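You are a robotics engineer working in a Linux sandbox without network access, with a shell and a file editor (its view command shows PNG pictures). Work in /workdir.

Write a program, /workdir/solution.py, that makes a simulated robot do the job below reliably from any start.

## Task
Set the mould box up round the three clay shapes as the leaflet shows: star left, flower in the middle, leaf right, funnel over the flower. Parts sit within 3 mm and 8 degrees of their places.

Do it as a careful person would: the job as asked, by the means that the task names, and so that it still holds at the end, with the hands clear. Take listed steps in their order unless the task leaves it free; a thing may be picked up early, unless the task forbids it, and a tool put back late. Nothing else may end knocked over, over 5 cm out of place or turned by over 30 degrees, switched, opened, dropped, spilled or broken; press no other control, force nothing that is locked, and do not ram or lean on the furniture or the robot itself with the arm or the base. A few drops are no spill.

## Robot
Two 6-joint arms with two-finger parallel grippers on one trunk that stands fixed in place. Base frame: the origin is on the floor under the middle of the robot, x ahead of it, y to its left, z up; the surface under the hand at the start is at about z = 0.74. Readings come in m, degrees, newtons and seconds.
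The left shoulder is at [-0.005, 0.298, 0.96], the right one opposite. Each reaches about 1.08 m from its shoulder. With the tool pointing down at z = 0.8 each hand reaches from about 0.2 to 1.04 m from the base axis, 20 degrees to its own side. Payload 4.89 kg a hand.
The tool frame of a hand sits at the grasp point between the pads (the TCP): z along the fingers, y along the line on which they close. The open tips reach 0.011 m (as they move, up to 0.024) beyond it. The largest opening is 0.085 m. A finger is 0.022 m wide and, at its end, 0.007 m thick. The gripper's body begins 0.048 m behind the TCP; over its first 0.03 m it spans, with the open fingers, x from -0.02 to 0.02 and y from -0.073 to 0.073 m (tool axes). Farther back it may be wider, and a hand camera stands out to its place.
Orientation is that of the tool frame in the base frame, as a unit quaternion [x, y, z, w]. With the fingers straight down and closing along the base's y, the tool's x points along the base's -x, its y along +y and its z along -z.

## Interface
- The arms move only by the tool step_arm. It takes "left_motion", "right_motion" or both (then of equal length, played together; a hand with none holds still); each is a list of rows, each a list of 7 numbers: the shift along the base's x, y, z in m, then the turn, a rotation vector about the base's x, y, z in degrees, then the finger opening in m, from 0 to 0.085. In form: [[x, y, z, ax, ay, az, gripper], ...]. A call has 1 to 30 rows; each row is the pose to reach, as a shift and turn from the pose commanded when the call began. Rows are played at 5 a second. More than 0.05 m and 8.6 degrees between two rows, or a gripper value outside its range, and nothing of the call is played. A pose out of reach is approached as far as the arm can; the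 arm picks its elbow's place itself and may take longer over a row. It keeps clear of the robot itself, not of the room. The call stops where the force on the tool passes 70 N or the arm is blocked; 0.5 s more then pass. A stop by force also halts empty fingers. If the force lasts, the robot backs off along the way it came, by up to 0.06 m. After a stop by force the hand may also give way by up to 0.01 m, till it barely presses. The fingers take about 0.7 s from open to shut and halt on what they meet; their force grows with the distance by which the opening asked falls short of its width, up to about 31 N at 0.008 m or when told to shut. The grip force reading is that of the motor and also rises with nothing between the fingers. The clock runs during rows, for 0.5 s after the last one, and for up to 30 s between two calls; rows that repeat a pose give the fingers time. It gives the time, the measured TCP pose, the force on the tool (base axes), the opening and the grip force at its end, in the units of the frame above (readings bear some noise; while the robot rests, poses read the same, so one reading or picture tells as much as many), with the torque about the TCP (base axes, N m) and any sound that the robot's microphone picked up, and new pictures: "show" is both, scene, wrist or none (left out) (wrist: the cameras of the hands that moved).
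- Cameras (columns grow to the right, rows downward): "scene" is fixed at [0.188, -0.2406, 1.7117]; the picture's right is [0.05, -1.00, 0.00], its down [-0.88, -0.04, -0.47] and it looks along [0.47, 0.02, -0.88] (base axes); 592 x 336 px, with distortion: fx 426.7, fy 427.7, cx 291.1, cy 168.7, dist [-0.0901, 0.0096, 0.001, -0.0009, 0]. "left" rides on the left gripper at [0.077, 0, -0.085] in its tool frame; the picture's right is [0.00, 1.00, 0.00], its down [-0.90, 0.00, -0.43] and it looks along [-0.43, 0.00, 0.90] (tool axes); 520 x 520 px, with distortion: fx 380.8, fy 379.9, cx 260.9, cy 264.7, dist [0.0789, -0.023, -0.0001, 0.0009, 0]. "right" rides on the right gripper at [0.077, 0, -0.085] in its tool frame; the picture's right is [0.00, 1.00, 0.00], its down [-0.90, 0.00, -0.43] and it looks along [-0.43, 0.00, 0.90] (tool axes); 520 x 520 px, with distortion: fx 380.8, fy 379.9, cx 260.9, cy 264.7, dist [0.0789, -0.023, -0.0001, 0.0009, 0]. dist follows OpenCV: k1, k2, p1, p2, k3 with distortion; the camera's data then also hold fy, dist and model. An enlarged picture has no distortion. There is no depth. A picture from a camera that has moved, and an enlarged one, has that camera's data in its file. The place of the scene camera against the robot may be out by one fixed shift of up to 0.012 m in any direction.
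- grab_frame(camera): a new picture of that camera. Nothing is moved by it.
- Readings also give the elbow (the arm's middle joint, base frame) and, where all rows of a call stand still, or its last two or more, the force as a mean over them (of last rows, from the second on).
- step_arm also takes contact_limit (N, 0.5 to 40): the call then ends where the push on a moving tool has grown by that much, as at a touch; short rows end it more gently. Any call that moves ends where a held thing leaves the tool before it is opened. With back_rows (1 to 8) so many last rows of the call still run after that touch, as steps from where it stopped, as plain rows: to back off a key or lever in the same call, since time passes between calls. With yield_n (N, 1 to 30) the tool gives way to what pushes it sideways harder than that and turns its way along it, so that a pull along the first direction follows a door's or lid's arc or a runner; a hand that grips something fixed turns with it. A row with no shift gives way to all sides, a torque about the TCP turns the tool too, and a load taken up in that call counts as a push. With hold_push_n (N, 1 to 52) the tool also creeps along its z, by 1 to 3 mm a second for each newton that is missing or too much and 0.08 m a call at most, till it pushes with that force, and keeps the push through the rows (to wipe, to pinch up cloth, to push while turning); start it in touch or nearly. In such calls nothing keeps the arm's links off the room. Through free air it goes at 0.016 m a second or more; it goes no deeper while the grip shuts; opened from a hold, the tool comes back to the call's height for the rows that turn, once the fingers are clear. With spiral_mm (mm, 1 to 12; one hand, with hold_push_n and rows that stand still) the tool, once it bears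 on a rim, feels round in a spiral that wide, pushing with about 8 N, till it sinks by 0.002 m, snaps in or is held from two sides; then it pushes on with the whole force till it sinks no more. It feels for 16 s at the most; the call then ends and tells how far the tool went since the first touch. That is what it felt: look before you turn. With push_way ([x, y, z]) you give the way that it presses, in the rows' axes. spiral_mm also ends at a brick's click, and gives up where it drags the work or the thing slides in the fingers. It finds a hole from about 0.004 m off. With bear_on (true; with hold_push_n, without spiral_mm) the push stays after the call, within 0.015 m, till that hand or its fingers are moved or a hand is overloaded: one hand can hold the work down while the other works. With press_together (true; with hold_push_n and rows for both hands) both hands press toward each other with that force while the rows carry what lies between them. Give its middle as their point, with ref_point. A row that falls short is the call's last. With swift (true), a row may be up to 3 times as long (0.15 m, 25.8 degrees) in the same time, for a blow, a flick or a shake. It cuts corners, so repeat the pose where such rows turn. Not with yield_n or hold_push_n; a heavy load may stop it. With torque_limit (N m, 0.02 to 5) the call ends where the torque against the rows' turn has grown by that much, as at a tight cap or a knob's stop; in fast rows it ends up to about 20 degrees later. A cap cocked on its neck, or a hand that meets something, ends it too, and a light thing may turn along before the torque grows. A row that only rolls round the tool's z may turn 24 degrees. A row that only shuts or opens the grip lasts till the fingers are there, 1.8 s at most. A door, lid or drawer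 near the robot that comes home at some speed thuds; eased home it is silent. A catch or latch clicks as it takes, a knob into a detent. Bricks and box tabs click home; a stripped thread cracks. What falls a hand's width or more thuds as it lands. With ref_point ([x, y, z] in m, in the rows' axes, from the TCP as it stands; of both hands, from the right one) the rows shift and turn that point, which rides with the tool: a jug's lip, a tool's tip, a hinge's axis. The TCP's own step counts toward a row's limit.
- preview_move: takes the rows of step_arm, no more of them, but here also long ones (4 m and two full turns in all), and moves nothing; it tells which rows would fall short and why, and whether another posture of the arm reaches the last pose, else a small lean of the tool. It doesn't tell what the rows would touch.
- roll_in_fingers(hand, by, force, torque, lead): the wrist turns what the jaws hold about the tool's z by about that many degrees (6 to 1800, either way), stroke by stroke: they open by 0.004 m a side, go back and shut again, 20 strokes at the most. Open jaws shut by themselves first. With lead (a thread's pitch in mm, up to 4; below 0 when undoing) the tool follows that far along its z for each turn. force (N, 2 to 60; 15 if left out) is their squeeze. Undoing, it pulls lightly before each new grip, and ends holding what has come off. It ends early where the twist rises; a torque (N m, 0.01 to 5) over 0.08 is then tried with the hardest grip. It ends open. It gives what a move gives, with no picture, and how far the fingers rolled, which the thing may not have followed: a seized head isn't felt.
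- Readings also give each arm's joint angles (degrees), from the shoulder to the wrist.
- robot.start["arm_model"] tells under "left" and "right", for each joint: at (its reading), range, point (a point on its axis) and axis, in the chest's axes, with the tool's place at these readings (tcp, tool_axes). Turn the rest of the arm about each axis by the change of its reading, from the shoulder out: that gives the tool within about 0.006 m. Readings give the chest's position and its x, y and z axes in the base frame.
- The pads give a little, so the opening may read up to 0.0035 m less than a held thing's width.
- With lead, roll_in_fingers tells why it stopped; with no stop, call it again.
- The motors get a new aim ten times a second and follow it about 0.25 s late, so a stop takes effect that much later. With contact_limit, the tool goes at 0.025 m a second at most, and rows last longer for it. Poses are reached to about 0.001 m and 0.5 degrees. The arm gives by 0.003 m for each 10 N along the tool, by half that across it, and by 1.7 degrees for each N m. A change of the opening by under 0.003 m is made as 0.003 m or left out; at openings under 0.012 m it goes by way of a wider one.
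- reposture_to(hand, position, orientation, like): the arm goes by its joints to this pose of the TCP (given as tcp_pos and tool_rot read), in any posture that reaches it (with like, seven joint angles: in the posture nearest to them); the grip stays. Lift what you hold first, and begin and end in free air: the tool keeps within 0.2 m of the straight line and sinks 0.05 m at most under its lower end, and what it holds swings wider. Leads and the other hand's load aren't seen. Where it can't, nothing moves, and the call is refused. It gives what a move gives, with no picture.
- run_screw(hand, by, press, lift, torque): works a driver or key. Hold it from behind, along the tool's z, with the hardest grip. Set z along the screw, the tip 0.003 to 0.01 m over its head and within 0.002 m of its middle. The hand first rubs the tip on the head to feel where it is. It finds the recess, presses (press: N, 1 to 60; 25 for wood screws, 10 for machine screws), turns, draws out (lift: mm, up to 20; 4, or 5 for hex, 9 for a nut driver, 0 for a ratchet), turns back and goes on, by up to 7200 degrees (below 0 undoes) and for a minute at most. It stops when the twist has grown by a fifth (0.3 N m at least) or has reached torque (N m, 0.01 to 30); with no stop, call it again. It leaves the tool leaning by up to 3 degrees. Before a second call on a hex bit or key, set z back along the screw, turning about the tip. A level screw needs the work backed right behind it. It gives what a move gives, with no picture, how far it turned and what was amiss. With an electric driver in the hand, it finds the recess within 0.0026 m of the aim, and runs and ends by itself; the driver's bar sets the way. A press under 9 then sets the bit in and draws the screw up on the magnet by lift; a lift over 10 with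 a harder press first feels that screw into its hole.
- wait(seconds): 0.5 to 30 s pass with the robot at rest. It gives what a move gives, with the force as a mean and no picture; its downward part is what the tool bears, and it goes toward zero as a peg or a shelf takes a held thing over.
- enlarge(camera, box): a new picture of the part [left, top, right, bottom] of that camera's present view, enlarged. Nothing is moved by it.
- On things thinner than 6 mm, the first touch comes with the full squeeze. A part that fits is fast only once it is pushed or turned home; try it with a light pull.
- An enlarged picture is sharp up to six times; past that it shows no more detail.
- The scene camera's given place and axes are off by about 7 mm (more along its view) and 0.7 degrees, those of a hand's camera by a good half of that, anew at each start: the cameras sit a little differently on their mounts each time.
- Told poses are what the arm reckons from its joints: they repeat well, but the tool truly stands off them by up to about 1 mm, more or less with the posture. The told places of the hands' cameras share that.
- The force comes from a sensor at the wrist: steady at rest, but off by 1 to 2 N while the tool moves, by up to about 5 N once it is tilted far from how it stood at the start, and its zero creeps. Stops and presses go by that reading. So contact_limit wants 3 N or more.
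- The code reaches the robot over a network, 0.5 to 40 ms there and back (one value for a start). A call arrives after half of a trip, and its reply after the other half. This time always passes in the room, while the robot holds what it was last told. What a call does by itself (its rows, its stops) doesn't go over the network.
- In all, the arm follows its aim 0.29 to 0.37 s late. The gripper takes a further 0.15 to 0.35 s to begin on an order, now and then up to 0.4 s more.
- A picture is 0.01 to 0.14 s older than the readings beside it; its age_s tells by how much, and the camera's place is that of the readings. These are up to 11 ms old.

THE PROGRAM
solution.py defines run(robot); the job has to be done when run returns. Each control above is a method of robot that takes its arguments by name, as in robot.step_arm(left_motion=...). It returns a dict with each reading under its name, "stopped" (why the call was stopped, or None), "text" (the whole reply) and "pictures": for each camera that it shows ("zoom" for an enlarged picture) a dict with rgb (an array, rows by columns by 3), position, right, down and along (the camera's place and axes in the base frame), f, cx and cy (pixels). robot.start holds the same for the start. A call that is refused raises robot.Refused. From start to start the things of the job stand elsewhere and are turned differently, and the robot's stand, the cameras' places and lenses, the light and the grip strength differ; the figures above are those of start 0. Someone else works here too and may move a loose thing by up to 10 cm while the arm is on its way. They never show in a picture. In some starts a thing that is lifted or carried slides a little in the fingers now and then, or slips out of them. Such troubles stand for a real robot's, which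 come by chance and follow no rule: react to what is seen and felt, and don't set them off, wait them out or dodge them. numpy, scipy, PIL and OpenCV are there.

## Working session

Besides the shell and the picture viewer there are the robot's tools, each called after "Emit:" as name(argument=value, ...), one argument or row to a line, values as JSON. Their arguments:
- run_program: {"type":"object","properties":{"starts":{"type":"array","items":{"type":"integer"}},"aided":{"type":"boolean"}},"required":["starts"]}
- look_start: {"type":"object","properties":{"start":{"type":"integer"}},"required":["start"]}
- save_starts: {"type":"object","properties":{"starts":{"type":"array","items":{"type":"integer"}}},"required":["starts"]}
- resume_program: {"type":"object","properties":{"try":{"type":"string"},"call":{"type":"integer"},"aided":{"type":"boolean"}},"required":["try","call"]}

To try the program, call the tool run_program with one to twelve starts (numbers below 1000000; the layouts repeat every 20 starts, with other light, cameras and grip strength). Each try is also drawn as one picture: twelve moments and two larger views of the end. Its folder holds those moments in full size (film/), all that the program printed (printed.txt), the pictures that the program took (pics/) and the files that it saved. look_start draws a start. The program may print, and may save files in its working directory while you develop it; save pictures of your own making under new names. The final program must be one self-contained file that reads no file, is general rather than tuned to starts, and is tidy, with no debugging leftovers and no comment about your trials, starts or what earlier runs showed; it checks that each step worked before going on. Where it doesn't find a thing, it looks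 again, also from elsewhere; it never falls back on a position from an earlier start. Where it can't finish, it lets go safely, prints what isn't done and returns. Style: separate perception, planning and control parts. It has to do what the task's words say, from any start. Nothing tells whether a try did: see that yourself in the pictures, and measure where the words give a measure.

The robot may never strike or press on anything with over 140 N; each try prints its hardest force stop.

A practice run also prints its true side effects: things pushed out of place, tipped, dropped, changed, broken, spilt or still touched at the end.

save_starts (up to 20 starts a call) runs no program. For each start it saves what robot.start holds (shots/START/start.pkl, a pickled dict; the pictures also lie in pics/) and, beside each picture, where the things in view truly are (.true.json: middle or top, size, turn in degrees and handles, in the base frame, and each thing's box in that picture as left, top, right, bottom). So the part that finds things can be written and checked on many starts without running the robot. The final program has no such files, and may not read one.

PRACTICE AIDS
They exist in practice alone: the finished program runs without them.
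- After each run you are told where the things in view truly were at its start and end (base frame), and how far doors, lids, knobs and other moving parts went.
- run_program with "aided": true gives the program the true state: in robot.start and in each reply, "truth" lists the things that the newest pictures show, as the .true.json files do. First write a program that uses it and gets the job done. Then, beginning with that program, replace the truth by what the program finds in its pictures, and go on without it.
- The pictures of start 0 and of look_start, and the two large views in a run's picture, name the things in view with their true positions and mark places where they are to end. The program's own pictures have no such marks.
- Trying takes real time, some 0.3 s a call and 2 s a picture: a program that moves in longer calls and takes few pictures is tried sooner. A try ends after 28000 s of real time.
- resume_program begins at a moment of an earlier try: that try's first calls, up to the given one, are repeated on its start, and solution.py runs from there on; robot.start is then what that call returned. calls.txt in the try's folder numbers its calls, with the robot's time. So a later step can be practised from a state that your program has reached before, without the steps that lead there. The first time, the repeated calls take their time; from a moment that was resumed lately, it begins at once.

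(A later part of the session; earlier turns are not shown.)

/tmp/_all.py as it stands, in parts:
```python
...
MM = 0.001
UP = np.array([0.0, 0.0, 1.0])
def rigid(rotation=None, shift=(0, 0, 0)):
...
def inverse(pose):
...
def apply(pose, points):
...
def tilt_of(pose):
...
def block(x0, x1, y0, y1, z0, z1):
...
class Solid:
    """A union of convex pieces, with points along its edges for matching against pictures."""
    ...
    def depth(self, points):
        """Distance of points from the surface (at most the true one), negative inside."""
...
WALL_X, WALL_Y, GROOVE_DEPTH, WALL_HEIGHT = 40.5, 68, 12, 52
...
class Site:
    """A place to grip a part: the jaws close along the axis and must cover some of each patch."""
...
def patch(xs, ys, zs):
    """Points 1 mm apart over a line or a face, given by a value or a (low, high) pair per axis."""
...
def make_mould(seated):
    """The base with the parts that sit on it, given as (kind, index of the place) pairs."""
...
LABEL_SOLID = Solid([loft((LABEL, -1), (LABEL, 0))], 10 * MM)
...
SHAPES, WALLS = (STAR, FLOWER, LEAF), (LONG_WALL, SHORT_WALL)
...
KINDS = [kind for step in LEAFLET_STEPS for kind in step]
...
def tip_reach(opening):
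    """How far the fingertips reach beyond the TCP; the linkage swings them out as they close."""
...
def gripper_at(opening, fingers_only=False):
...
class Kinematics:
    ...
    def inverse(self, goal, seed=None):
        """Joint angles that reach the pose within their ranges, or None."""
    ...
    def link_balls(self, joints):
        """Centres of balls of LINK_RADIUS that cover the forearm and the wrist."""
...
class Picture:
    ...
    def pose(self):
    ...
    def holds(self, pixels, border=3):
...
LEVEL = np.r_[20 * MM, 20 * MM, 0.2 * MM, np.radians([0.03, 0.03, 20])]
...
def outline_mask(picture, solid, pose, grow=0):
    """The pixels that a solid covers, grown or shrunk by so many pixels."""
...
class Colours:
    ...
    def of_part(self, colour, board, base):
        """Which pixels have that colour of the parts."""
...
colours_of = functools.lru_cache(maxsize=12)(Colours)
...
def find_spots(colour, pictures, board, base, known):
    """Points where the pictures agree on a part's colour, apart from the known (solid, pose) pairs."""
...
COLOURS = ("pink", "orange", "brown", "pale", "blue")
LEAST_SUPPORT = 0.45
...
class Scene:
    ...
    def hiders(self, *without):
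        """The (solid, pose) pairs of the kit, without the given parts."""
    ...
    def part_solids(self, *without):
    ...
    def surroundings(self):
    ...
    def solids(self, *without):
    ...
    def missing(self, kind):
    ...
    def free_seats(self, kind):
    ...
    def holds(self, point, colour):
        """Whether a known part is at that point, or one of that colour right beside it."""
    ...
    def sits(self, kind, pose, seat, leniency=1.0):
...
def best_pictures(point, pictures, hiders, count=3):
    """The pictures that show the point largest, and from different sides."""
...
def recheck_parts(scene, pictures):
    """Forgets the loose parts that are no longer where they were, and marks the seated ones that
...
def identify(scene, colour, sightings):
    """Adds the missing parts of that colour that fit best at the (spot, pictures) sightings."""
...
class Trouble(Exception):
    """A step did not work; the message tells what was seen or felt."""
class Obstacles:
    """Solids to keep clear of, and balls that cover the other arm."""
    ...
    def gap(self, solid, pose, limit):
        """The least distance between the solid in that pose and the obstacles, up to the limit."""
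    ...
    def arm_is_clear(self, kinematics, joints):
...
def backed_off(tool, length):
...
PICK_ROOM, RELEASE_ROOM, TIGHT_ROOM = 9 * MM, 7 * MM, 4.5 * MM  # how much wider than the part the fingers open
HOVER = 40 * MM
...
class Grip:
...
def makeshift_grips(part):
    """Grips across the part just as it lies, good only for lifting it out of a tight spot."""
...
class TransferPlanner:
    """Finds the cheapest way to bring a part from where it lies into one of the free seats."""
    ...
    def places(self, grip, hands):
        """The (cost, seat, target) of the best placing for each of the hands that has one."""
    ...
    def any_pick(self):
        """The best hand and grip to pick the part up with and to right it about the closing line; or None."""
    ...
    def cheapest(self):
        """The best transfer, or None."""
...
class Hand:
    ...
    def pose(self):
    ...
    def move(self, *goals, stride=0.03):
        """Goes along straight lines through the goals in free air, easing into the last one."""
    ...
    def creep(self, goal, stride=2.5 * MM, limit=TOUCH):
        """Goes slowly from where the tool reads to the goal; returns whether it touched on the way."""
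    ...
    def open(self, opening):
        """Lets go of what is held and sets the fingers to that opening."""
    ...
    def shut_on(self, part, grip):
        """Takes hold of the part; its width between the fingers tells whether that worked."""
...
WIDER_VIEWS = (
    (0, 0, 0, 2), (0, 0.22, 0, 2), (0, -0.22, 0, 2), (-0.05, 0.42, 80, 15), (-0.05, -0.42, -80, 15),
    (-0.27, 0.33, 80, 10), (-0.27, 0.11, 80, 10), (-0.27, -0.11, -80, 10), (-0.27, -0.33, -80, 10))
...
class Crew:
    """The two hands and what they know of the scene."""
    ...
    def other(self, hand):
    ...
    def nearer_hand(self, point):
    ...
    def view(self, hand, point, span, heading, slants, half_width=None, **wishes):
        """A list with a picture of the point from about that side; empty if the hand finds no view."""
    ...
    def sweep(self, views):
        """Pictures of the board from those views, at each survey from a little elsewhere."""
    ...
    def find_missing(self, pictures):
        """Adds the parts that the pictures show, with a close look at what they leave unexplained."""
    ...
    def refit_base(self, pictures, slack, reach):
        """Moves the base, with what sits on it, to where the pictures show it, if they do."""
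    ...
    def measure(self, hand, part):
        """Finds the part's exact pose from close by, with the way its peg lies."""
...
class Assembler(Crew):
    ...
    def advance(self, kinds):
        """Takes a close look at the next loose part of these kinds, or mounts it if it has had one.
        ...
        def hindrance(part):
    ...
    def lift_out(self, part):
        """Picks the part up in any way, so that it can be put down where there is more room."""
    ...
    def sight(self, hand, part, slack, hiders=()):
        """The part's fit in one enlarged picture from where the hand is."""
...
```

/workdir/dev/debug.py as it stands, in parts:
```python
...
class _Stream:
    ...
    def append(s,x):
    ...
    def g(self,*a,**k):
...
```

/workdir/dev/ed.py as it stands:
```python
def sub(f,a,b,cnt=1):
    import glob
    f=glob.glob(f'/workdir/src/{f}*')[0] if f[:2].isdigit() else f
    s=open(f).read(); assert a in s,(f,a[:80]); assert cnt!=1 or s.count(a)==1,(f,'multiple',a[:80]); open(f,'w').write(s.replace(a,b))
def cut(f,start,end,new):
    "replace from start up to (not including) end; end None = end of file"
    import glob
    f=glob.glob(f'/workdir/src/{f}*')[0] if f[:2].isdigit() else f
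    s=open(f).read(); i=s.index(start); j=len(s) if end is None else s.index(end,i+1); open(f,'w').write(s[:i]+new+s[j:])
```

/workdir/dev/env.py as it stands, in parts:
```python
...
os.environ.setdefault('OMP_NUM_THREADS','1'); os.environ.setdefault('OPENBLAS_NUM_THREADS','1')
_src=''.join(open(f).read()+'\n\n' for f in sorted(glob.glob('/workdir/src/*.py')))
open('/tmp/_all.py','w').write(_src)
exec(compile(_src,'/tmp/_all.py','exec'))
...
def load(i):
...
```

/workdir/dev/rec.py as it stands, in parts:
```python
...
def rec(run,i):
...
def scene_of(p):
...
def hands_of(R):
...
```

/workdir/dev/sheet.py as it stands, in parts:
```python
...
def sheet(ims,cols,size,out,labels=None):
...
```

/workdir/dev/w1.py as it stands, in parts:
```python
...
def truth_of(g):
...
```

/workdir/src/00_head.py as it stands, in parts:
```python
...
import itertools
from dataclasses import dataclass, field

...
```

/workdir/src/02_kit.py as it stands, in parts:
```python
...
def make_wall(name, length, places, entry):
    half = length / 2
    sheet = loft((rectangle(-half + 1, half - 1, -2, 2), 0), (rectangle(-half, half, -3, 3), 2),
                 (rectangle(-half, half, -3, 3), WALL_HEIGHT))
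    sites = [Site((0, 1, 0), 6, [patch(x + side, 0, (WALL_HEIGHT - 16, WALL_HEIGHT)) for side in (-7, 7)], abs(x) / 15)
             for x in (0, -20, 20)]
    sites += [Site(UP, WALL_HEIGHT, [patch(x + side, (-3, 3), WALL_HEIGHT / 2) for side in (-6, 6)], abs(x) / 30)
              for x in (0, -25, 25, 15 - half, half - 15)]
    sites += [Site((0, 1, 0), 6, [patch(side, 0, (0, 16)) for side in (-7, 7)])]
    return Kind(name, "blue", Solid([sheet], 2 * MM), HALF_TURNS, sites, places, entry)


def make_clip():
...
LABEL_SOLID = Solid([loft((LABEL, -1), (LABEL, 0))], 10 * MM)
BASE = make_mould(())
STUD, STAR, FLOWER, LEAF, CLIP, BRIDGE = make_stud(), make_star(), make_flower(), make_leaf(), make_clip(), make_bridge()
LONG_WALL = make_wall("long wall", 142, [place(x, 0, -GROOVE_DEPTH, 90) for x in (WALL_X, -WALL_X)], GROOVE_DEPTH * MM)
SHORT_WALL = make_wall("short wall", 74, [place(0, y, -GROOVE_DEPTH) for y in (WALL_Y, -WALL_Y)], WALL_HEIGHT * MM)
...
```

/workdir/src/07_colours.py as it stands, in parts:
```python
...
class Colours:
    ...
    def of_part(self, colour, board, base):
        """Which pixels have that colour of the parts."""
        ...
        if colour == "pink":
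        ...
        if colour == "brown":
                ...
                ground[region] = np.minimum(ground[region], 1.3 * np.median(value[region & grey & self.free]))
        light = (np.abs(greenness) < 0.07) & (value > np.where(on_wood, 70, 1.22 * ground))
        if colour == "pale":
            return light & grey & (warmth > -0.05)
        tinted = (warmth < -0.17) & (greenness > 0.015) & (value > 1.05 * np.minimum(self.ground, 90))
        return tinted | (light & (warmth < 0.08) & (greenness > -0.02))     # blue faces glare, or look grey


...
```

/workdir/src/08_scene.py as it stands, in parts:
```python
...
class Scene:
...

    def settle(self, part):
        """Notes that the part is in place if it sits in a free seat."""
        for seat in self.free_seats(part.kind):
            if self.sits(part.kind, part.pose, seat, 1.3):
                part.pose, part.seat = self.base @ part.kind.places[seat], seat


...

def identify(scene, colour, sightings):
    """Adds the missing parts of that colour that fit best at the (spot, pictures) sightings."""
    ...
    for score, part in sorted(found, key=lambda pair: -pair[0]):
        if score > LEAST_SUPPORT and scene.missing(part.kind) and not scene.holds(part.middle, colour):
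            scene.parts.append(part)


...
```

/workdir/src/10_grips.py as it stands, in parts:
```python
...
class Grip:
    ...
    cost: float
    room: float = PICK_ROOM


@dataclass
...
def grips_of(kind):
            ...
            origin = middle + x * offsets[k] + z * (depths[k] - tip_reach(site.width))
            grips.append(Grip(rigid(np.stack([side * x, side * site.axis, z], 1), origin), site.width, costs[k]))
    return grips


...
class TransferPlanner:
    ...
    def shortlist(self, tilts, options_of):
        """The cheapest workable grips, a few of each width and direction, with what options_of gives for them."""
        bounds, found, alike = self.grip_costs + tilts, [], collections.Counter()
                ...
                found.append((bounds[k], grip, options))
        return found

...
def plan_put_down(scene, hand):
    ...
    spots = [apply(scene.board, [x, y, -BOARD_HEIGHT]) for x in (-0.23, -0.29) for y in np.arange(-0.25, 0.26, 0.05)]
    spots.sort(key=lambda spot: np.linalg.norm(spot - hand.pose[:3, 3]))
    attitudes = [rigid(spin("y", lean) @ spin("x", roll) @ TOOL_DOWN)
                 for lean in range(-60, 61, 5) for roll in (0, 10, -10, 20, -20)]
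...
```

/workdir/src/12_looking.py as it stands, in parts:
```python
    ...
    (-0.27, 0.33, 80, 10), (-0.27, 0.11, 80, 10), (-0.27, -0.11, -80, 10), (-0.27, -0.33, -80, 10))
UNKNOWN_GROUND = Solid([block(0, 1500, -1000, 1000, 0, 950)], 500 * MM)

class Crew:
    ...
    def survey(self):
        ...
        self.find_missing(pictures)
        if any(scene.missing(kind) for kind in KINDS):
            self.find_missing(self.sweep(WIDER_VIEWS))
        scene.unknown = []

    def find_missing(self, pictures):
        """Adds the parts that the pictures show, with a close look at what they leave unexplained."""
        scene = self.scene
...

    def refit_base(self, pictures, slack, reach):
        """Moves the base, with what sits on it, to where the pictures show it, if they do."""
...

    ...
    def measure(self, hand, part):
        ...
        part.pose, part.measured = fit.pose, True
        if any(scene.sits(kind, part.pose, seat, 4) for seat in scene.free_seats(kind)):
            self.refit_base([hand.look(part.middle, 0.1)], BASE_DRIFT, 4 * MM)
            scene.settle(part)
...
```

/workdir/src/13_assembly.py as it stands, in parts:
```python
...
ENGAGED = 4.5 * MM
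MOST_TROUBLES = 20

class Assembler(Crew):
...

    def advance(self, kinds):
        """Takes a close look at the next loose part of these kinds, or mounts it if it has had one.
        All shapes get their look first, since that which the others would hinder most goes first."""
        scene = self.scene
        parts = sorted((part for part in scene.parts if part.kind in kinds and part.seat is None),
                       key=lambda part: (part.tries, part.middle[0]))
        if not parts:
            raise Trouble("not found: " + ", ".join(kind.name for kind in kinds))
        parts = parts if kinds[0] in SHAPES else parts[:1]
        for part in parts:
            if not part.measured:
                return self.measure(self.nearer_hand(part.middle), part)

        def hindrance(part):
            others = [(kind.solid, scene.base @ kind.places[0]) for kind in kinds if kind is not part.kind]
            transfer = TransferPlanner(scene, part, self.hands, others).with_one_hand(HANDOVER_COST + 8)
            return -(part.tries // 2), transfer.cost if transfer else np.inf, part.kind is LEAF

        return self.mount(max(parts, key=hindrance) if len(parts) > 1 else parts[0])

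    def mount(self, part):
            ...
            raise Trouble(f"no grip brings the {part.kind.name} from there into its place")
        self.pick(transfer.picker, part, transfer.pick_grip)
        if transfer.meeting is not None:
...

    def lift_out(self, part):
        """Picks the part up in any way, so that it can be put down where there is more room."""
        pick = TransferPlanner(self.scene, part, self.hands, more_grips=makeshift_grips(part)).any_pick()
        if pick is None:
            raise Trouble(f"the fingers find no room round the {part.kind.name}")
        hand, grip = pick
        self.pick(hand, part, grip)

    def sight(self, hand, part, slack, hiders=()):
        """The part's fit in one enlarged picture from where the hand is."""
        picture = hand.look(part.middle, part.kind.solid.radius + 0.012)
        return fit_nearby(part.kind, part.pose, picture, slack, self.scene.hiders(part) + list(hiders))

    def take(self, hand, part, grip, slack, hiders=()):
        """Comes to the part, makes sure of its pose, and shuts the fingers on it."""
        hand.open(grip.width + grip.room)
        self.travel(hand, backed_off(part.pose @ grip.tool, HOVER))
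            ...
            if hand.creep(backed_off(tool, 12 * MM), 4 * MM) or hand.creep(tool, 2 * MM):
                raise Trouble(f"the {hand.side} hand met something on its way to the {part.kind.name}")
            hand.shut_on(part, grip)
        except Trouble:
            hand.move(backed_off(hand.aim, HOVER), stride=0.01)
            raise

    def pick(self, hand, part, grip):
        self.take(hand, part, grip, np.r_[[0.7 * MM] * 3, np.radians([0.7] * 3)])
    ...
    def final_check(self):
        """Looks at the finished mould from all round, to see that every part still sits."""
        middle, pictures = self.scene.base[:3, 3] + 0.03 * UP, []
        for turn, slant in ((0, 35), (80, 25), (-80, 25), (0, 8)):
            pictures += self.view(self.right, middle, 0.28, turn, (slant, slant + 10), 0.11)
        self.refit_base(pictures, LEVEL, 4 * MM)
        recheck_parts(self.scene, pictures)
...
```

```bash
cd /workdir; f(){ grep -E "INJECT|TROUBLE|PLAN|ANYPICK|measured|TEXT| shut |done put|TOUCH" runs/017_start$1/log.txt | sed 's/ cpu[0-9]*//' | cut -c1-170 | awk -v a=$2 -v b=$3 '{t=substr($1,2)+0} t>=a && t<=b'; }; echo 45; f 45 1080 1300;  echo 49; f 49 430 1250 | grep -v "TOUCH" ; cat dev/q4.py; cat dev/q1.py | head -40
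```

```text
45
[1112s] measured right clip [ 733.4 -227.7  761.6] [ 740.5 -235.8  752.6] t0.3 y86.3
[1112s] PLAN clip cost 0.2 right->right w 18/18 gripcost 0.2 tilt 0/0 seat 2 tcp [ 0.  21.5 27.4]
[1123s]  shut 17.9 vs 17.6
[1158s] measured left clip [742.6  81.4 753.7] [747.6  70.9 761.4] t90.7 y66.7
[1158s] PLAN clip cost 8.5 left->right w 33/18 gripcost 2.2 tilt 14/0 seat 3 tcp [ 0.  21.5 27.4]
[1172s]  shut 32.9 vs 32.9
[1180s] TROUBLE in advance/mount/hand_over/travel no clear path for the right hand to [ 0.45 -0.15  0.96]
[1193s] TEXT left hand out of reach, approached as far as the arm can: row 6 (row 6: the arm would meet the robot's body; short by 0.004 m and 0.0 degrees)
[1193s] done put_down call 554
[1195s] TEXT left hand out of reach, approached as far as the arm can: row 7 (row 7: the arm would meet the robot's body; short by 0.006 m and 2.0 degrees)
[1265s] measured left short wall [628.4  37.3 788. ] [628.4  37.3 762. ] t0.0 y-0.0
[1272s] measured left clip [382.8  25.8 749.2] [379.3  15.6 740.3] t0.1 y26.4
[1272s] PLAN clip cost 0.3 left->left w 18/18 gripcost 0.2 tilt 0/0 seat 3 tcp [21.5  0.  27.4]
[1284s]  shut 17.9 vs 17.6
49
[435s] TROUBLE in advance/mount/insert/travel the long wall has left the right hand
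[505s] measured left long wall [743.1 189.7 780.2] [742.8 189.7 754.2] t0.7 y90.1
[505s] PLAN long wall cost 0.4 left->left w 6/6 gripcost 0.1 tilt 1/0 seat 0 tcp [-0.   0.  59.4]
[518s]  shut 6.0 vs 6.0
[576s] TROUBLE in advance/mount/insert the long wall does not go into its place
[589s] done put_down call 288
[647s] measured right long wall [791.2  -2.9 776.4] [765.2  -3.9 776.7] t90.8 y92.2
[647s] PLAN long wall cost 9.3 right->left w 52/6 gripcost 2.5 tilt 1/15 seat 0 tcp [ 5.   0.  62.8]
[663s] TROUBLE in advance/mount/take/shut_on the fingers shut to 0.0 mm on a long wall of 52.0 mm
[722s] measured right long wall [487.9 -30.4 765.6] [487.9 -30.5 739.6] t0.3 y-0.1
[722s] PLAN long wall cost 0.2 right->right w 6/6 gripcost 0.1 tilt 0/0 seat 0 tcp [-0.   0.  59.4]
[735s]  shut 6.0 vs 6.0
[795s] TROUBLE in advance/mount/insert the long wall does not go into its place
[809s] done put_down call 409
[867s] measured right long wall [792.2  -2.1 776. ] [766.2  -2.1 776.2] t90.4 y89.8
[867s] PLAN long wall cost 9.4 right->left w 52/6 gripcost 3.5 tilt 0/0 seat 0 tcp [-0.   0.  59.4]
[878s]  shut 52.1 vs 52.0
[885s] STOPPED stopped in row 19 (right hand): the held thing left the tool; the commanded pose is now the measured one call 443
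[885s] TEXT heard: thud
[885s] TROUBLE in advance/mount/hand_over/travel the long wall has left the right hand
[962s] measured left long wall [412.9 124.6 743.4] [437.2 134.  743.5] t90.2 y-68.9
[962s] PLAN long wall cost 9.1 right->left w 52/6 gripcost 1.6 tilt 0/15 seat 0 tcp [ 5.   0.  62.8]
[984s]  shut 52.1 vs 52.0
[988s] STOPPED stopped in row 5 (right hand): the held thing left the tool; the commanded pose is now the measured one call 485
[988s] TROUBLE in advance/mount/hand_over/travel the long wall has left the right hand
[1065s] measured left long wall [426.1 121.3 743. ] [451.3 127.5 743.2] t90.5 y-76.3
[1065s] PLAN long wall cost 9.2 right->left w 52/6 gripcost 2.5 tilt 1/15 seat 0 tcp [ 5.   0.  62.8]
[1091s] TROUBLE in advance/mount/take/shut_on the fingers shut to 0.0 mm on a long wall of 52.0 mm
[1160s] measured left long wall [454.6 126.1 742.8] [480.4 129.6 743. ] t90.5 y-82.2
[1160s] PLAN long wall cost 9.4 right->left w 52/6 gripcost 2.5 tilt 1/15 seat 0 tcp [ 5.   0.  62.8]
[1183s]  shut 52.1 vs 52.0
[1207s]  shut 6.0 vs 6.0
from q1 import *
R=rec('014',20); H=hands_of(R)
for name in sys.argv[1:]:
    kind=KN[name]; sc=staged(R,kind); obs=Obstacles(sc.hiders()+[(TABLE,sc.board)]); out=[]
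    for pose in cases(sc,kind,8):
        part=Part(kind,pose); sc.parts.append(part); t0=time.time(); pk=TransferPlanner(sc,part,H,more_grips=makeshift_grips(part)).any_pick(); t1=time.time()
        if pk:
            h,g=pk; h.load=part; h.held=inverse(g.tool); h.opening=g.width; t=plan_put_down(sc,h,Obstacles(sc.solids(part)))
            out.append(f"{tilt_of(pose):.0f}>{'None' if t is None else round(tilt_of(t@h.held))} {t1-t0:.0f}+{time.time()-t1:.1f}s")
        sc.parts.remove(part)
    print(name,' | '.join(out),flush=True)
from rec import *
from scipy.spatial import ConvexHull
from p1 import desc
rng=np.random.default_rng(int(os.environ.get('SEED',0)))
def com(kind):
    s=kind.solid; lo,hi=s.corners.min(0),s.corners.max(0); p=lo+(hi-lo)*np.random.default_rng(1).random((6000,3)); return p[s.depth(p)<0].mean(0)
def stable(kind):
    h=ConvexHull(kind.solid.corners); c=com(kind); out={}
    # roll the hull from random directions down to a stable face
    d=unit(np.random.default_rng(2).normal(size=(300,3))); V=kind.solid.corners[h.vertices]-c
    for v in d:
        for it in range(400):
            k=np.argmax(V@v); g=V[k]-v*(V[k]@v); v=unit(v-unit(g)*0.03*(0.985**it))
        yield v
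def drop(kind,down,xy,obs,z0):
    R=spin('z',rng.uniform(0,360))@np.diag([1,-1,-1])@facing(down).T; low=(kind.solid.corners@R.T)[:,2].min()
    pose=rigid(R,[*xy,z0-low]); pose[:2,3]-=(R@kind.solid.centre)[:2]
    for it in range(60):
        g=obs.gap(kind.solid,pose,0.03)
        if g<0.2*MM: break
        pose=shifted(pose,-UP*max(g*.9,.1*MM))
    pts=apply(pose,np.vstack([kind.solid.points,kind.solid.corners])); t=pts[obs.point_gaps(pts-0.6*MM*UP,1*MM)<0.05*MM]
    c=apply(pose,COM[kind])[:2]
    if len(t)<3: return None
    hull=cv2.convexHull(np.float32(t[:,:2]/MM)); return pose if cv2.pointPolygonTest(hull,tuple((c/MM).tolist()),True)>-0.3 else None
COM={k:com(k) for k in KINDS}
def cases(sc,kind,n):
    obs=Obstacles(sc.hiders()+[(TABLE,sc.board)]); S=list(stable(kind)); out=[]
    for t in range(40*n):
        xy=apply(sc.base,[rng.uniform(-.13,.1),rng.uniform(-.16,.16),0])[:2]
        p=drop(kind,S[rng.integers(len(S))],xy,obs,sc.base[2,3]+.08)
        if p is not None and apply(p,kind.solid.corners)[:,2].min()<sc.base[2,3]+.03: out.append(p)
        if len(out)==n: break
    return out
def staged(R,kind):
    sc=scene_of([p for p in R['P'] if p.o['scene'] and len(p.o['scene']['parts'])==14][0]); sc.move_base(sc.base)
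    last=[p for p in sc.parts if p.kind is kind][-1]
    for step in LEAFLET_STEPS:
        for part in [p for p in sc.parts if p.kind in step and p is not last]:
            part.seat=sc.free_seats(part.kind)[0]; part.pose=sc.base@part.kind.places[part.seat]
```

```bash
cd /workdir/dev; cat > w6.py <<'P'
from w1 import *
ims=[];lab=[]
for run,i,n0 in (('017',48,150),('017',47,113)):
    R=rec(run,i); g=R['P'][n0:n0+9]; sc=scene_of(g[-1]); c=Crew.__new__(Crew); c.scene=sc; c.refit_base(g,LEVEL,8*MM); recheck_parts(sc,g)
    print([(q.kind.name,q.seat) for q in sc.parts],[(t['name'],t['centre'],t['tilt']) for t in truth_of(g) if 'short' in t['name']])
    known = sc.surroundings() + sc.part_solids() + [(LABEL_SOLID, sc.base)]
    for s in find_spots('blue',g,sc.board,sc.base,known): print(s,sc.holds(s,'blue'))
    for k in (0,2,3,8):
        p=g[k]; im=bgr(p); m=np.any([outline_mask(p,*t,grow=3) for t in known],0); b=colours_of(p).of_part('blue',sc.board,sc.base)
        im[m]=im[m]//2; im[b&~m]=(0,0,255); ims.append(im); lab.append(f'{i} p{p.n}')
sheet(ims,4,420,'a.png',lab)
P
timeout 300 python3 w6.py
```

```text
[('short wall', None), ('stud', None), ('stud', None), ('clip', None), ('clip', None), ('clip', None), ('clip', None), ('leaf', 0), ('bridge', None), ('star', None), ('flower', 0), ('long wall', 0), ('long wall', 1)] [('short blue wall', [0.719, -0.047, 0.802], 84), ('short blue wall', [0.728, -0.011, 0.788], 3)]
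[0.676 0.449 0.751] False
[0.676 0.44  0.761] False
[('short wall', 0), ('long wall', 1), ('stud', 0), ('stud', None), ('clip', None), ('clip', None), ('clip', None), ('clip', None), ('flower', 0), ('leaf', 0), ('bridge', None), ('star', 0), ('long wall', 0)] [('short blue wall', [0.599, 0.004, 0.806], 150), ('short blue wall', [0.628, 0.088, 0.788], 0)]
[ 0.449 -0.418  0.757] False
[ 0.604 -0.025  0.795] False
[0.611 0.553 0.756] False
[ 0.747 -0.525  0.751] False
[ 0.745 -0.511  0.761] False
[0.614 0.005 0.813] False
```

View /workdir/dev/a.png

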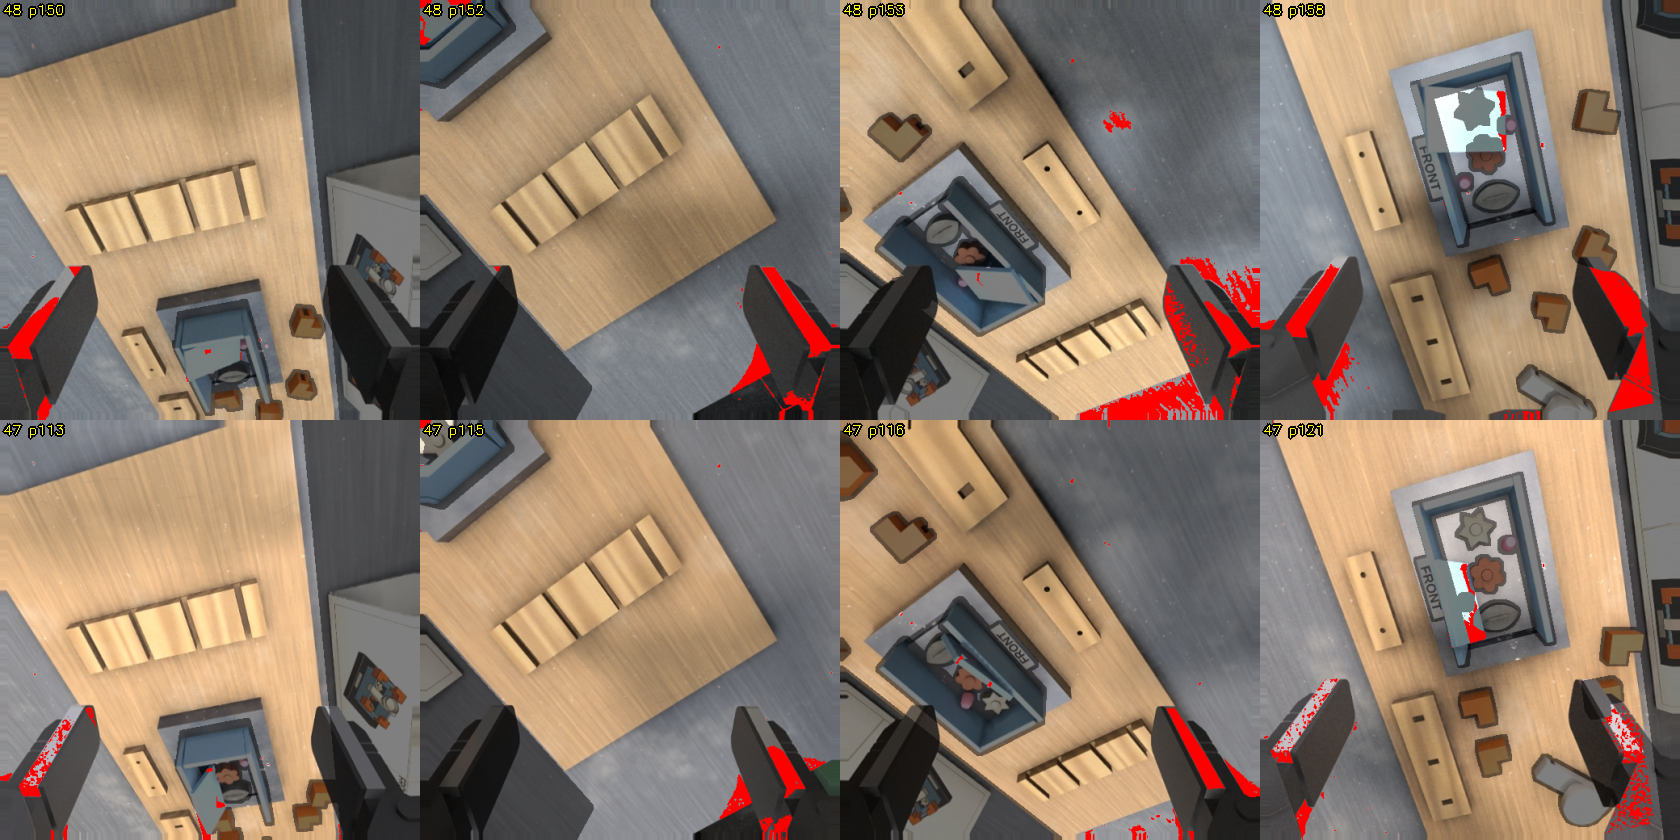

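```bash
cd /workdir/dev; cp -r ../src /tmp/src_017; python3 - <<'P'
from ed import *
# colours
sub('07','''        light = (np.abs(greenness) < 0.07) & (value > np.where(on_wood, 70, 1.22 * ground))
        if colour == "pale":
            return light & grey & (warmth > -0.05)
''','''        light = value > np.where(on_wood, 70, np.minimum(1.22 * ground, 248))
        if colour == "pale":
            return light & grey & (warmth > -0.05) & (np.abs(greenness) < 0.07)
''')
# scene
sub('08','''    def settle(self, part):
        """Notes that the part is in place if it sits in a free seat."""
        for seat in self.free_seats(part.kind):
            if self.sits(part.kind, part.pose, seat, 1.3):
                part.pose, part.seat = self.base @ part.kind.places[seat], seat
''','''    def is_near_seat(self, part):
        return any(self.sits(part.kind, part.pose, seat, 4) for seat in self.free_seats(part.kind))

    def settle(self, part, leniency=1.3):
        """Notes that the part is in place if it sits in a free seat; returns whether it does."""
        for seat in self.free_seats(part.kind):
            if self.sits(part.kind, part.pose, seat, leniency):
                part.pose, part.seat = self.base @ part.kind.places[seat], seat
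        return part.seat is not None

    def on_mould(self):
        """The parts that reach into the room that the finished mould takes up."""
        return [part for part in self.parts
                if MOULD_ROOM.depth(apply(inverse(self.base) @ part.pose, part.kind.solid.points)).min() < 0]

    def strays(self):
        """The loose parts that lie on the mould away from their seats."""
        return [part for part in self.on_mould() if part.seat is None and not self.is_near_seat(part)]

    def blocker_of(self, part):
        """The part to take off the mould first to get at that one; None if it lies elsewhere or alone."""
        others = self.on_mould()
        if part not in others:
            return None
        others.remove(part)
        return min(others, default=None,
                   key=lambda other: (-KINDS.index(other.kind), np.linalg.norm(other.middle - part.middle)))
''')
sub('02','''BASE = make_mould(())
''','''BASE = make_mould(())
MOULD_ROOM = Solid([block(-50, 50, -78, 78, 0, 80)], 50 * MM)
''')
sub('08','''def identify(scene, colour, sightings):''','''def identify(scene, colour, sightings, least=LEAST_SUPPORT):''')
sub('08','''        if score > LEAST_SUPPORT and scene.missing(part.kind)''','''        if score > least and scene.missing(part.kind)''')
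# looking
sub('12','''        if any(scene.missing(kind) for kind in KINDS):
            self.find_missing(self.sweep(WIDER_VIEWS))
        scene.unknown = []
''','''        if any(scene.missing(kind) for kind in KINDS):
            self.find_missing(self.sweep(WIDER_VIEWS))
        if any(scene.missing(kind) for kind in KINDS) and scene.on_mould():
            self.search_mould()
        scene.unknown = []
''')
sub('12','''    def refit_base(self, pictures, slack, reach):''','''    def mould_pictures(self):
        """Enlarged pictures of the mould from all round."""
        middle, pictures = self.scene.base[:3, 3] + 0.03 * UP, []
        for turn, slant in MOULD_VIEWS:
            pictures += self.view(self.right, middle, 0.28, turn, (slant, slant + 10), 0.11)
        return pictures

    def search_mould(self):
        """Looks for the missing parts among those on the mould, where colours cannot tell them apart."""
        scene, pictures = self.scene, self.mould_pictures()
        spots = apply(scene.base, np.array(list(itertools.product((-16, 16), (-45, -15, 15, 45), [25]))) * MM)
        for colour in COLOURS:
            identify(scene, colour, [(spot, best_pictures(spot, pictures, scene.hiders())) for spot in spots], 0.62)

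    def refit_base(self, pictures, slack, reach):''')
sub('12','''UNKNOWN_GROUND =''','''MOULD_VIEWS = ((0, 35), (80, 25), (-80, 25), (0, 8))                                     # heading, slant
UNKNOWN_GROUND =''')
sub('12','''        if any(scene.sits(kind, part.pose, seat, 4) for seat in scene.free_seats(kind)):
''','''        if scene.is_near_seat(part):
''')
sub('13','''        middle, pictures = self.scene.base[:3, 3] + 0.03 * UP, []
        for turn, slant in ((0, 35), (80, 25), (-80, 25), (0, 8)):
            pictures += self.view(self.right, middle, 0.28, turn, (slant, slant + 10), 0.11)
''','''        pictures = self.mould_pictures()
''')
# assembly
cut('13','    def advance(self, kinds):','        def hindrance(part):','''    def advance(self, kinds):
        """Takes a close look at the next loose part of these kinds, or mounts it if it has had one.
        What has fallen on the mould comes before all else. All shapes get their look first, since
        that which the others would hinder most goes first."""
        scene = self.scene
        parts = sorted((part for part in scene.parts if part.kind in kinds and part.seat is None),
                       key=lambda part: (not scene.is_near_seat(part), part.tries, part.middle[0]))
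        if scene.strays():
            parts = [max(scene.strays(), key=lambda part: part.middle[2])]
        if not parts:
            raise Trouble("not found: " + ", ".join(kind.name for kind in kinds))
        parts = parts if kinds[0] in SHAPES else parts[:1]
        for part in parts:
            if not part.measured:
                return self.measure(self.nearer_hand(part.middle), part)

''')
cut('13','        return self.mount(max(parts, key=hindrance)','        self.pick(transfer.picker, part','''        part = max(parts, key=hindrance) if len(parts) > 1 else parts[0]
        part.tries, part.measured = part.tries + 1, False
        transfer = TransferPlanner(scene, part, self.hands).cheapest() if part.kind in kinds else None
        return self.mount(part, transfer) if transfer else self.lift_out(part)

    def mount(self, part, transfer):
''')
cut('13','    def lift_out(self, part):','    def sight(','''    def lift_out(self, part):
        """Picks up in any way a part that cannot go straight to its seat, so that it gets put down where
        there is more room. If it stays out of reach on the mould, what hems it in comes off first."""
        scene = self.scene
        pick = TransferPlanner(scene, part, self.hands, more_grips=makeshift_grips(part)).any_pick()
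        if pick:
            self.pick(pick[0], part, pick[1])
            raise Trouble(f"the {part.kind.name} has to be put aside for now")
        if not scene.settle(part, 1.6):
            blocker = scene.blocker_of(part)
            if blocker is None or part.tries < 3:
                raise Trouble(f"the fingers find no room round the {part.kind.name}")
            blocker.seat, blocker.tries, blocker.measured = None, 0, False
            self.lift_out(blocker)

''')
sub('13','''                raise Trouble(f"the {hand.side} hand met something on its way to the {part.kind.name}")
            hand.shut_on(part, grip)''','''                raise Trouble(f"the {hand.side} hand met something on its way to the {part.kind.name}")
            if part.kind in WALLS and grip.width > 0.02 and not self.other(hand).load:
                grip = self.deepen(hand, part, grip)
            hand.shut_on(part, grip)''')
sub('13','''    def pick(self, hand, part, grip):''','''    @staticmethod
    def deepen(hand, part, grip):
        """Feels for what a flat part lies on; returns the grip whose shut fingertips just clear that."""
        tool = part.pose @ grip.tool
        hand.creep(backed_off(tool, -6 * MM), 1 * MM)
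        spare = (inverse(tool) @ hand.pose)[2, 3] - (tip_reach(grip.width) - tip_reach(hand.opening)) - 0.6 * MM
        grip = replace(grip, tool=backed_off(grip.tool, -max(spare, 0)))
        hand.move(part.pose @ grip.tool)
        return grip

    def pick(self, hand, part, grip):''')
sub('00','import dataclass, field','import dataclass, field, replace')
sub('13','MOST_TROUBLES = 20','MOST_TROUBLES = 24')
# grips
sub('10','''    room: float = PICK_ROOM
''','''    room: float = PICK_ROOM
    site: Site = None
''')
sub('10','''            grips.append(Grip(rigid(np.stack([side * x, side * site.axis, z], 1), origin), site.width, costs[k]))
''','''            tool = rigid(np.stack([side * x, side * site.axis, z], 1), origin)
            grips.append(Grip(tool, site.width, costs[k], site=site))
''')
cut('10','        """The cheapest workable grips, a few of each width','        return found','''        """The cheapest workable grips, a few of each site and direction, with what options_of gives for them."""
        bounds, found, alike = self.grip_costs + tilts, [], collections.Counter()
        for k in np.argsort(bounds)[:min(3000, np.isfinite(bounds).sum())]:
            grip = self.grips[k]
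            direction = (grip.site, *grip.tool[:3, 1:3].round(2).ravel())
            wanted = len(found) < 90 and alike[grip.width] < 60 and alike[grip.site] < 24 and alike[direction] < 3
            options = wanted and options_of(grip)
            if options:
                alike.update([grip.width, grip.site, direction])
                found.append((bounds[k], grip, options))
''')
sub('10','''    spots.sort(key=lambda spot: np.linalg.norm(spot - hand.pose[:3, 3]))
''','''    spots.sort(key=lambda spot: np.linalg.norm(spot - hand.pose[:3, 3]) + 8 * max(0, 0.44 - np.hypot(*spot[:2])))
''')
sub('02','''    sites += [Site((0, 1, 0), 6, [patch(side, 0, (0, 16)) for side in (-7, 7)])]
''','''    sites += [Site((0, 1, 0), 6, [patch(side, 0, (0, 16)) for side in (-7, 7)])]
    if length < 76:
        sites += [Site((1, 0, 0), length, [patch(0, (-3, 3), WALL_HEIGHT / 2 + side) for side in (-6, 6)])]
''')
P
cat ../src/00_head.py; sed -n 40,80p q1.py; cat q3.py; grep -n "mount" debug.py | head
```

```text
"""Sets the mould box up round the three clay shapes, in the order of the leaflet.

Perception finds the parts by colour and measures them by matching the edges of their models to
hand-camera pictures. Planning picks grips that are clear of everything both where a part lies
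and where it goes, and passes a part from hand to hand where it has to be turned over. Control
moves the arms and lowers each part into its place by touch.
"""
import collections
import functools
import itertools
from dataclasses import dataclass, field, replace

import cv2
import numpy as np
from scipy.sparse import csr_matrix
from scipy.spatial.transform import Rotation
            part.seat=sc.free_seats(part.kind)[0]; part.pose=sc.base@part.kind.places[part.seat]
        if kind in step: break
    sc.parts.remove(last); return sc
if __name__=='__main__':
  R=rec('014',20); H=hands_of(R); n=int(sys.argv[1])
  for name in sys.argv[2:]:
    kind=KN[name]; sc=staged(R,kind); cnt=collections.Counter(); t0=time.time()
    for pose in cases(sc,kind,n):
        part=Part(kind,pose); sc.parts.append(part); pl=TransferPlanner(sc,part,H)
        r=pl.cheapest() if os.environ.get('FULL') else None
        if r: res='two' if r.meeting is not None else 'one'
        else:
            res="pick" if pl.any_pick() else "makeshift" if TransferPlanner(sc,part,H,more_grips=makeshift_grips(part)).any_pick() else "NONE"
        if res=='NONE' or (res=='pick' and os.environ.get('FULL')): print('  ',name,res,(apply(inverse(sc.base),part.middle)*1e3).round(),'z',pose[:3,2].round(2))
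        cnt[res]+=1; sc.parts.remove(part)
    print(name,dict(cnt),f'{time.time()-t0:.0f}s',flush=True)
from q1 import *
R=rec('014',20); H=hands_of(R)
for name in sys.argv[1:]:
    kind=KN[name]; sc=staged(R,kind); obs=Obstacles(sc.hiders()+[(TABLE,sc.board)]); S=[]
    for v in stable(kind):
        key=(round(v[2],1),) if kind in(STUD,STAR,FLOWER) else tuple(np.abs(v[:2]).round(1)+0)+(round(v[2],1),) if kind is not CLIP else tuple(v.round(1)+0)
        if key not in [k for k,_ in S]: S.append((key,v))
    for key,v in S:
      out=[]
      for t in range(3):
        pose=drop(kind,v,apply(sc.board,[-.25,rng.uniform(-.1,.1),0])[:2],obs,sc.base[2,3]+.08)
        if pose is None: continue
        part=Part(kind,pose); sc.parts.append(part); t0=time.time(); r=TransferPlanner(sc,part,H).cheapest(); sc.parts.remove(part)
        out.append(f"{desc(r,part)} {time.time()-t0:.0f}s")
      if out: print(name,np.array(key),' | '.join(out),flush=True)
56:for _n in('take','hand_over','measure_load','measure_seat','insert','confirm','final_check','put_down','mount','advance','free_hands'): _wrap(Assembler,_n,(lambda n:lambda s,r,*a,**k:_say('done',n,'call',_ST['n']) if n in('insert','mount','hand_over','put_down','final_check') else None)(_n))
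78:    _pk.dump(dict(start={k:v for k,v in robot.start.items() if k!='text'},fits=_FITS,mounts={h.side:h.camera.mount for h in A.hands}),open('rec.pkl','wb'))
```

```bash
cd /workdir/dev; python3 - <<'P'
from ed import *
cut('13','            blocker = scene.blocker_of(part)\n','    def sight(','''            blocker = scene.blocker_of(part)
            if blocker and part.tries >= 3:
                blocker.seat, blocker.tries, blocker.measured = None, 0, False
                self.lift_out(blocker)
            raise Trouble(f"the fingers find no room round the {part.kind.name}")

''')
P
sed -i "s#glob.glob('/workdir/src/\*.py')#glob.glob(os.environ.get('SRC','/workdir/src')+'/*.py')#; s#'/tmp/_all.py'#f'/tmp/_all{os.getpid()}.py'#g" env.py
cat > r1.py <<'P'
# re-plan the recorded handovers
from rec import *
import itertools
out={}
for f in sorted(glob.glob('/workdir/runs/014_start*'))+sorted(glob.glob('/workdir/runs/017_start4[459]')):
    run,i=f.split('/')[-1].split('_start'); R=rec(run,i); H=hands_of(R); P=R['P']
    for a,b in zip(P,P[1:]):
        if a.o['where']=='advance/mount/take' and 'hand_over' in b.o['where'] or a.o['where']=='advance/mount/take' and run=='017':
            sc=scene_of(a); tcp=a.tool[:3,3]+.04*a.tool[:3,2]; part=min((q for q in sc.parts if q.seat is None),key=lambda q:np.linalg.norm(q.middle-tcp))
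            if run=='017' and tilt_of(part.pose)<45: continue
            t=time.time(); r=TransferPlanner(sc,part,H).cheapest(); out[(run,i,a.n,part.kind.name)]=(r and round(r.cost,1),round(time.time()-t,1))
pickle.dump(out,open(sys.argv[1],'wb'))
P
(SRC=/tmp/src_017 timeout 550 python3 r1.py /tmp/old.pkl &  timeout 550 python3 r1.py /tmp/new.pkl; wait)
python3 - <<'P'
import pickle
a,b=(pickle.load(open(f'/tmp/{n}.pkl','rb')) for n in('old','new'))
print(len(a),'time',sum(v[1] for v in a.values()),sum(v[1] for v in b.values()))
for k in a:
    if a[k][0]!=b[k][0]: print(k,a[k],b[k])
P
```

```text
27 time 79.8 75.8
('017', '44', 121, 'long wall') (np.float64(9.6), 0.8) (np.float64(9.4), 0.7)
('017', '44', 240, 'short wall') (np.float64(10.2), 3.7) (np.float64(7.4), 1.3)
('017', '49', 113, 'long wall') (np.float64(9.3), 1.0) (np.float64(9.2), 1.3)
('017', '49', 169, 'long wall') (np.float64(9.1), 0.8) (np.float64(8.9), 1.1)
('017', '49', 183, 'long wall') (np.float64(9.2), 0.8) (np.float64(9.0), 1.3)
('017', '49', 195, 'long wall') (np.float64(9.4), 0.9) (np.float64(9.2), 0.9)
```

```bash
cd /workdir/dev; timeout 250 python3 q3.py "short wall" "long wall" 2>&1 | cut -c1-330 &
cat > h1.py <<'P'
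from rec import *
R=rec('017',45); H=hands_of(R); P=R['P']
k=[p for p in P if p.o['where']=='advance/mount/hand_over/measure_load' and p.o['load']=='clip'][-1]; a=P[k.n-1]
sc=scene_of(a); part=min((q for q in sc.parts if q.seat is None),key=lambda q:np.linalg.norm(q.middle-a.tool[:3,3]))
t=TransferPlanner(sc,part,H).cheapest(); print(t.cost,t.meeting[:3,3],k.tool[:3,3],k.tool[:3,2])
g,tk=t.picker,t.placer
goal=backed_off(k.tool@k.o['held']@t.place_grip.tool,3*HOVER); print(goal)
jg=g.kinematics.inverse(k.tool); jt=tk.kinematics.inverse(goal); print(jg,jt)
bg,bt=g.kinematics.link_balls(jg),tk.kinematics.link_balls(jt); print(np.linalg.norm(bg[:,None]-bt,axis=2).min())
ob=Obstacles(sc.solids(part)+[(gripper_at(k.opening),k.tool),(part.kind.solid,k.tool@k.o['held'])],bg)
print(ob.gap(gripper_at(.027),goal,.05),ob.arm_is_clear(tk.kinematics,jt),tk.kinematics.inverse(tk.rest),tk.kinematics.low,tk.kinematics.high)
P
timeout 200 python3 h1.py; wait
```

```text
8.532585663005165 [0.45  0.    0.974] [0.435 0.002 0.989] [ 0.226 -0.836 -0.499]
[[-0.314  0.901  0.3    0.413]
 [ 0.666 -0.016  0.746 -0.124]
 [ 0.676  0.434 -0.595  1.047]
 [ 0.     0.     0.     1.   ]]
[ 13.576  10.365 137.531 187.662  40.521 107.533] [ -3.815 -21.435 142.663 143.956  40.169  86.054]
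0.2659185313681392
0.05 True [-40.332 -17.803 115.521  97.712  89.994 -40.338] [-166.  -91.   12.  -62.   18. -171.] [166. 108. 160. 269. 162. 171.]
short wall [ 0.  1. -0.] cost 7.2 l>r w74/6 gc1.7/0.1 tilt 0/0 2s | cost 7.2 l>r w74/6 gc1.7/0.1 tilt 0/0 2s | cost 7.2 l>r w74/6 gc1.7/0.1 tilt 0/0 2s
short wall [1. 0. 0.] cost 6.6 l w6/6 gc0.5/0.5 tilt 60/30 0s | cost 6.4 r w6/6 gc0.5/0.5 tilt 60/30 0s | cost 6.7 l w6/6 gc0.5/0.5 tilt 60/30 0s
short wall [ 0.  0. -1.] cost 0.1 r w6/6 gc0.1/0.1 tilt 0/0 0s | cost 0.2 r w6/6 gc0.1/0.1 tilt 0/0 0s | cost 0.2 r w6/6 gc0.1/0.1 tilt 0/0 0s
short wall [0. 0. 1.] cost 5.1 l>r w74/6 gc0.0/0.1 tilt 0/0 3s | cost 5.2 l>r w74/6 gc0.0/0.1 tilt 0/0 2s | cost 5.1 l>r w74/6 gc0.0/0.1 tilt 0/0 3s
short wall [ 0.   0.1 -1. ] cost 0.4 r w6/6 gc0.1/0.1 tilt 5/0 0s | cost 0.2 r w6/6 gc0.1/0.1 tilt 5/0 0s | cost 0.3 r w6/6 gc0.1/0.1 tilt 5/0 0s
long wall [0. 1. 0.] cost 9.1 l>r w52/6 gc3.5/0.1 tilt 0/0 2s | cost 9.0 l>r w52/6 gc3.5/0.1 tilt 0/0 2s | cost 9.0 r>l w52/6 gc3.5/0.1 tilt 0/0 2s
long wall [0.  0.1 1. ] cost 5.4 l>r w6/6 gc0.1/0.1 tilt 7/0 2s | cost 5.4 l>r w6/6 gc0.1/0.1 tilt 7/0 2s | cost 5.4 r>l w6/6 gc0.1/0.1 tilt 7/0 4s
long wall [ 0.   0.1 -1. ] cost 0.3 r w6/6 gc0.1/0.1 tilt 4/0 0s | cost 0.3 r w6/6 gc0.1/0.1 tilt 4/0 0s | cost 0.4 l w6/6 gc0.1/0.1 tilt 4/0 0s
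long wall [ 0.  0. -1.] cost 0.4 l w6/6 gc0.1/0.1 tilt 1/0 0s | cost 0.2 r w6/6 gc0.1/0.1 tilt 1/0 0s | cost 0.1 r w6/6 gc0.1/0.1 tilt 1/0 0s
long wall [1. 0. 0.] cost 6.4 r w6/6 gc0.6/0.6 tilt 45/45 0s | cost 6.4 r w6/6 gc0.6/0.6 tilt 45/45 0s | cost 6.3 r w6/6 gc0.6/0.6 tilt 45/45 0s
long wall [0. 0. 1.] cost 5.2 r>l w6/6 gc0.1/0.1 tilt 0/0 2s | cost 5.2 r>l w6/6 gc0.1/0.1 tilt 0/0 2s | cost 5.2 r>l w6/6 gc0.1/0.1 tilt 0/0 4s
```

```bash
cd /workdir/dev; python3 - <<'P'
from ed import *
sub('02','abs(x) / 30)','abs(x) / 15)')
P
timeout 250 python3 q3.py "long wall" 2>&1 | head -1 | cut -c1-330 &
SRC=/tmp/src_017 timeout 200 python3 h1.py; wait; grep -A8 "no clear path" ../runs/017_start45/log.txt | head -3 | cut -c1-200;  grep -B8 "no clear path" ../runs/017_start45/log.txt | cut -c1-200
```

```text
8.532585663005165 [0.45  0.    0.974] [0.435 0.002 0.989] [ 0.226 -0.836 -0.499]
[[-0.314  0.901  0.3    0.413]
 [ 0.666 -0.016  0.746 -0.124]
 [ 0.676  0.434 -0.595  1.047]
 [ 0.     0.     0.     1.   ]]
[ 13.576  10.365 137.531 187.662  40.521 107.533] [ -3.815 -21.435 142.663 143.956  40.169  86.054]
0.2659185313681392
0.05 True [-40.332 -17.803 115.521  97.712  89.994 -40.338] [-166.  -91.   12.  -62.   18. -171.] [166. 108. 160. 269. 162. 171.]
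long wall [0. 1. 0.] cost 10.0 r>l w52/6 gc3.3/0.8 tilt 0/15 1s | cost 10.0 l>r w52/6 gc3.3/0.8 tilt 0/15 2s | cost 10.0 r>l w52/6 gc3.3/0.8 tilt 0/15 2s
[1180s cpu96] TROUBLE in advance/mount/hand_over/travel no clear path for the right hand to [ 0.45 -0.15  0.96]
[1189s cpu96]   creep  err [-0.16  0.07 -0.22] 0.29 F [ 0.8 -2.5  2.9] call 552
[1193s cpu96] TEXT left hand out of reach, approached as far as the arm can: row 6 (row 6: the arm would meet the robot's body; short by 0.004 m and 0.0 degrees)
[1172s cpu95]  shut 32.9 vs 32.9
[1180s cpu95]    fit 438 clip pics [191] sup 0.45/1.00 n130 d [ 0.9  0.1 -0.2] [ 0.4 -0.4  0.4]
[1180s cpu95]    fit 439 clip pics [191] sup 0.49/1.00 n134 d [ 1.8 -0.5 -1.7] [-0.4 -0.2  0.9]
[1180s cpu95]    fit 440 clip pics [191] sup 0.49/1.00 n134 d [ 1.8 -0.5 -1.7] [-0.4 -0.2  0.9]
[1180s cpu96]    fit 441 clip pics [191] sup 0.22/1.00 n137 d [ 2.4 -1.5 -3.1] [-1.8  6.2  4. ]
[1180s cpu96]    fit 442 clip pics [191] sup 0.25/1.00 n117 d [-0.4 -0.2  0.7] [ 1.7 -0.5  0.5]
[1180s cpu96]    fit 443 clip pics [191] sup 0.50/1.00 n133 d [ 1.7  0.3 -1.4] [ 6.7 -0.1  4.4]
[1180s cpu96]    fit 444 clip pics [191] sup 0.66/1.00 n94 d [  5.7  -2.1 -11.7] [6.2 0.8 3.7]
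[1180s cpu96] TROUBLE in advance/mount/hand_over/travel no clear path for the right hand to [ 0.45 -0.15  0.96]
```

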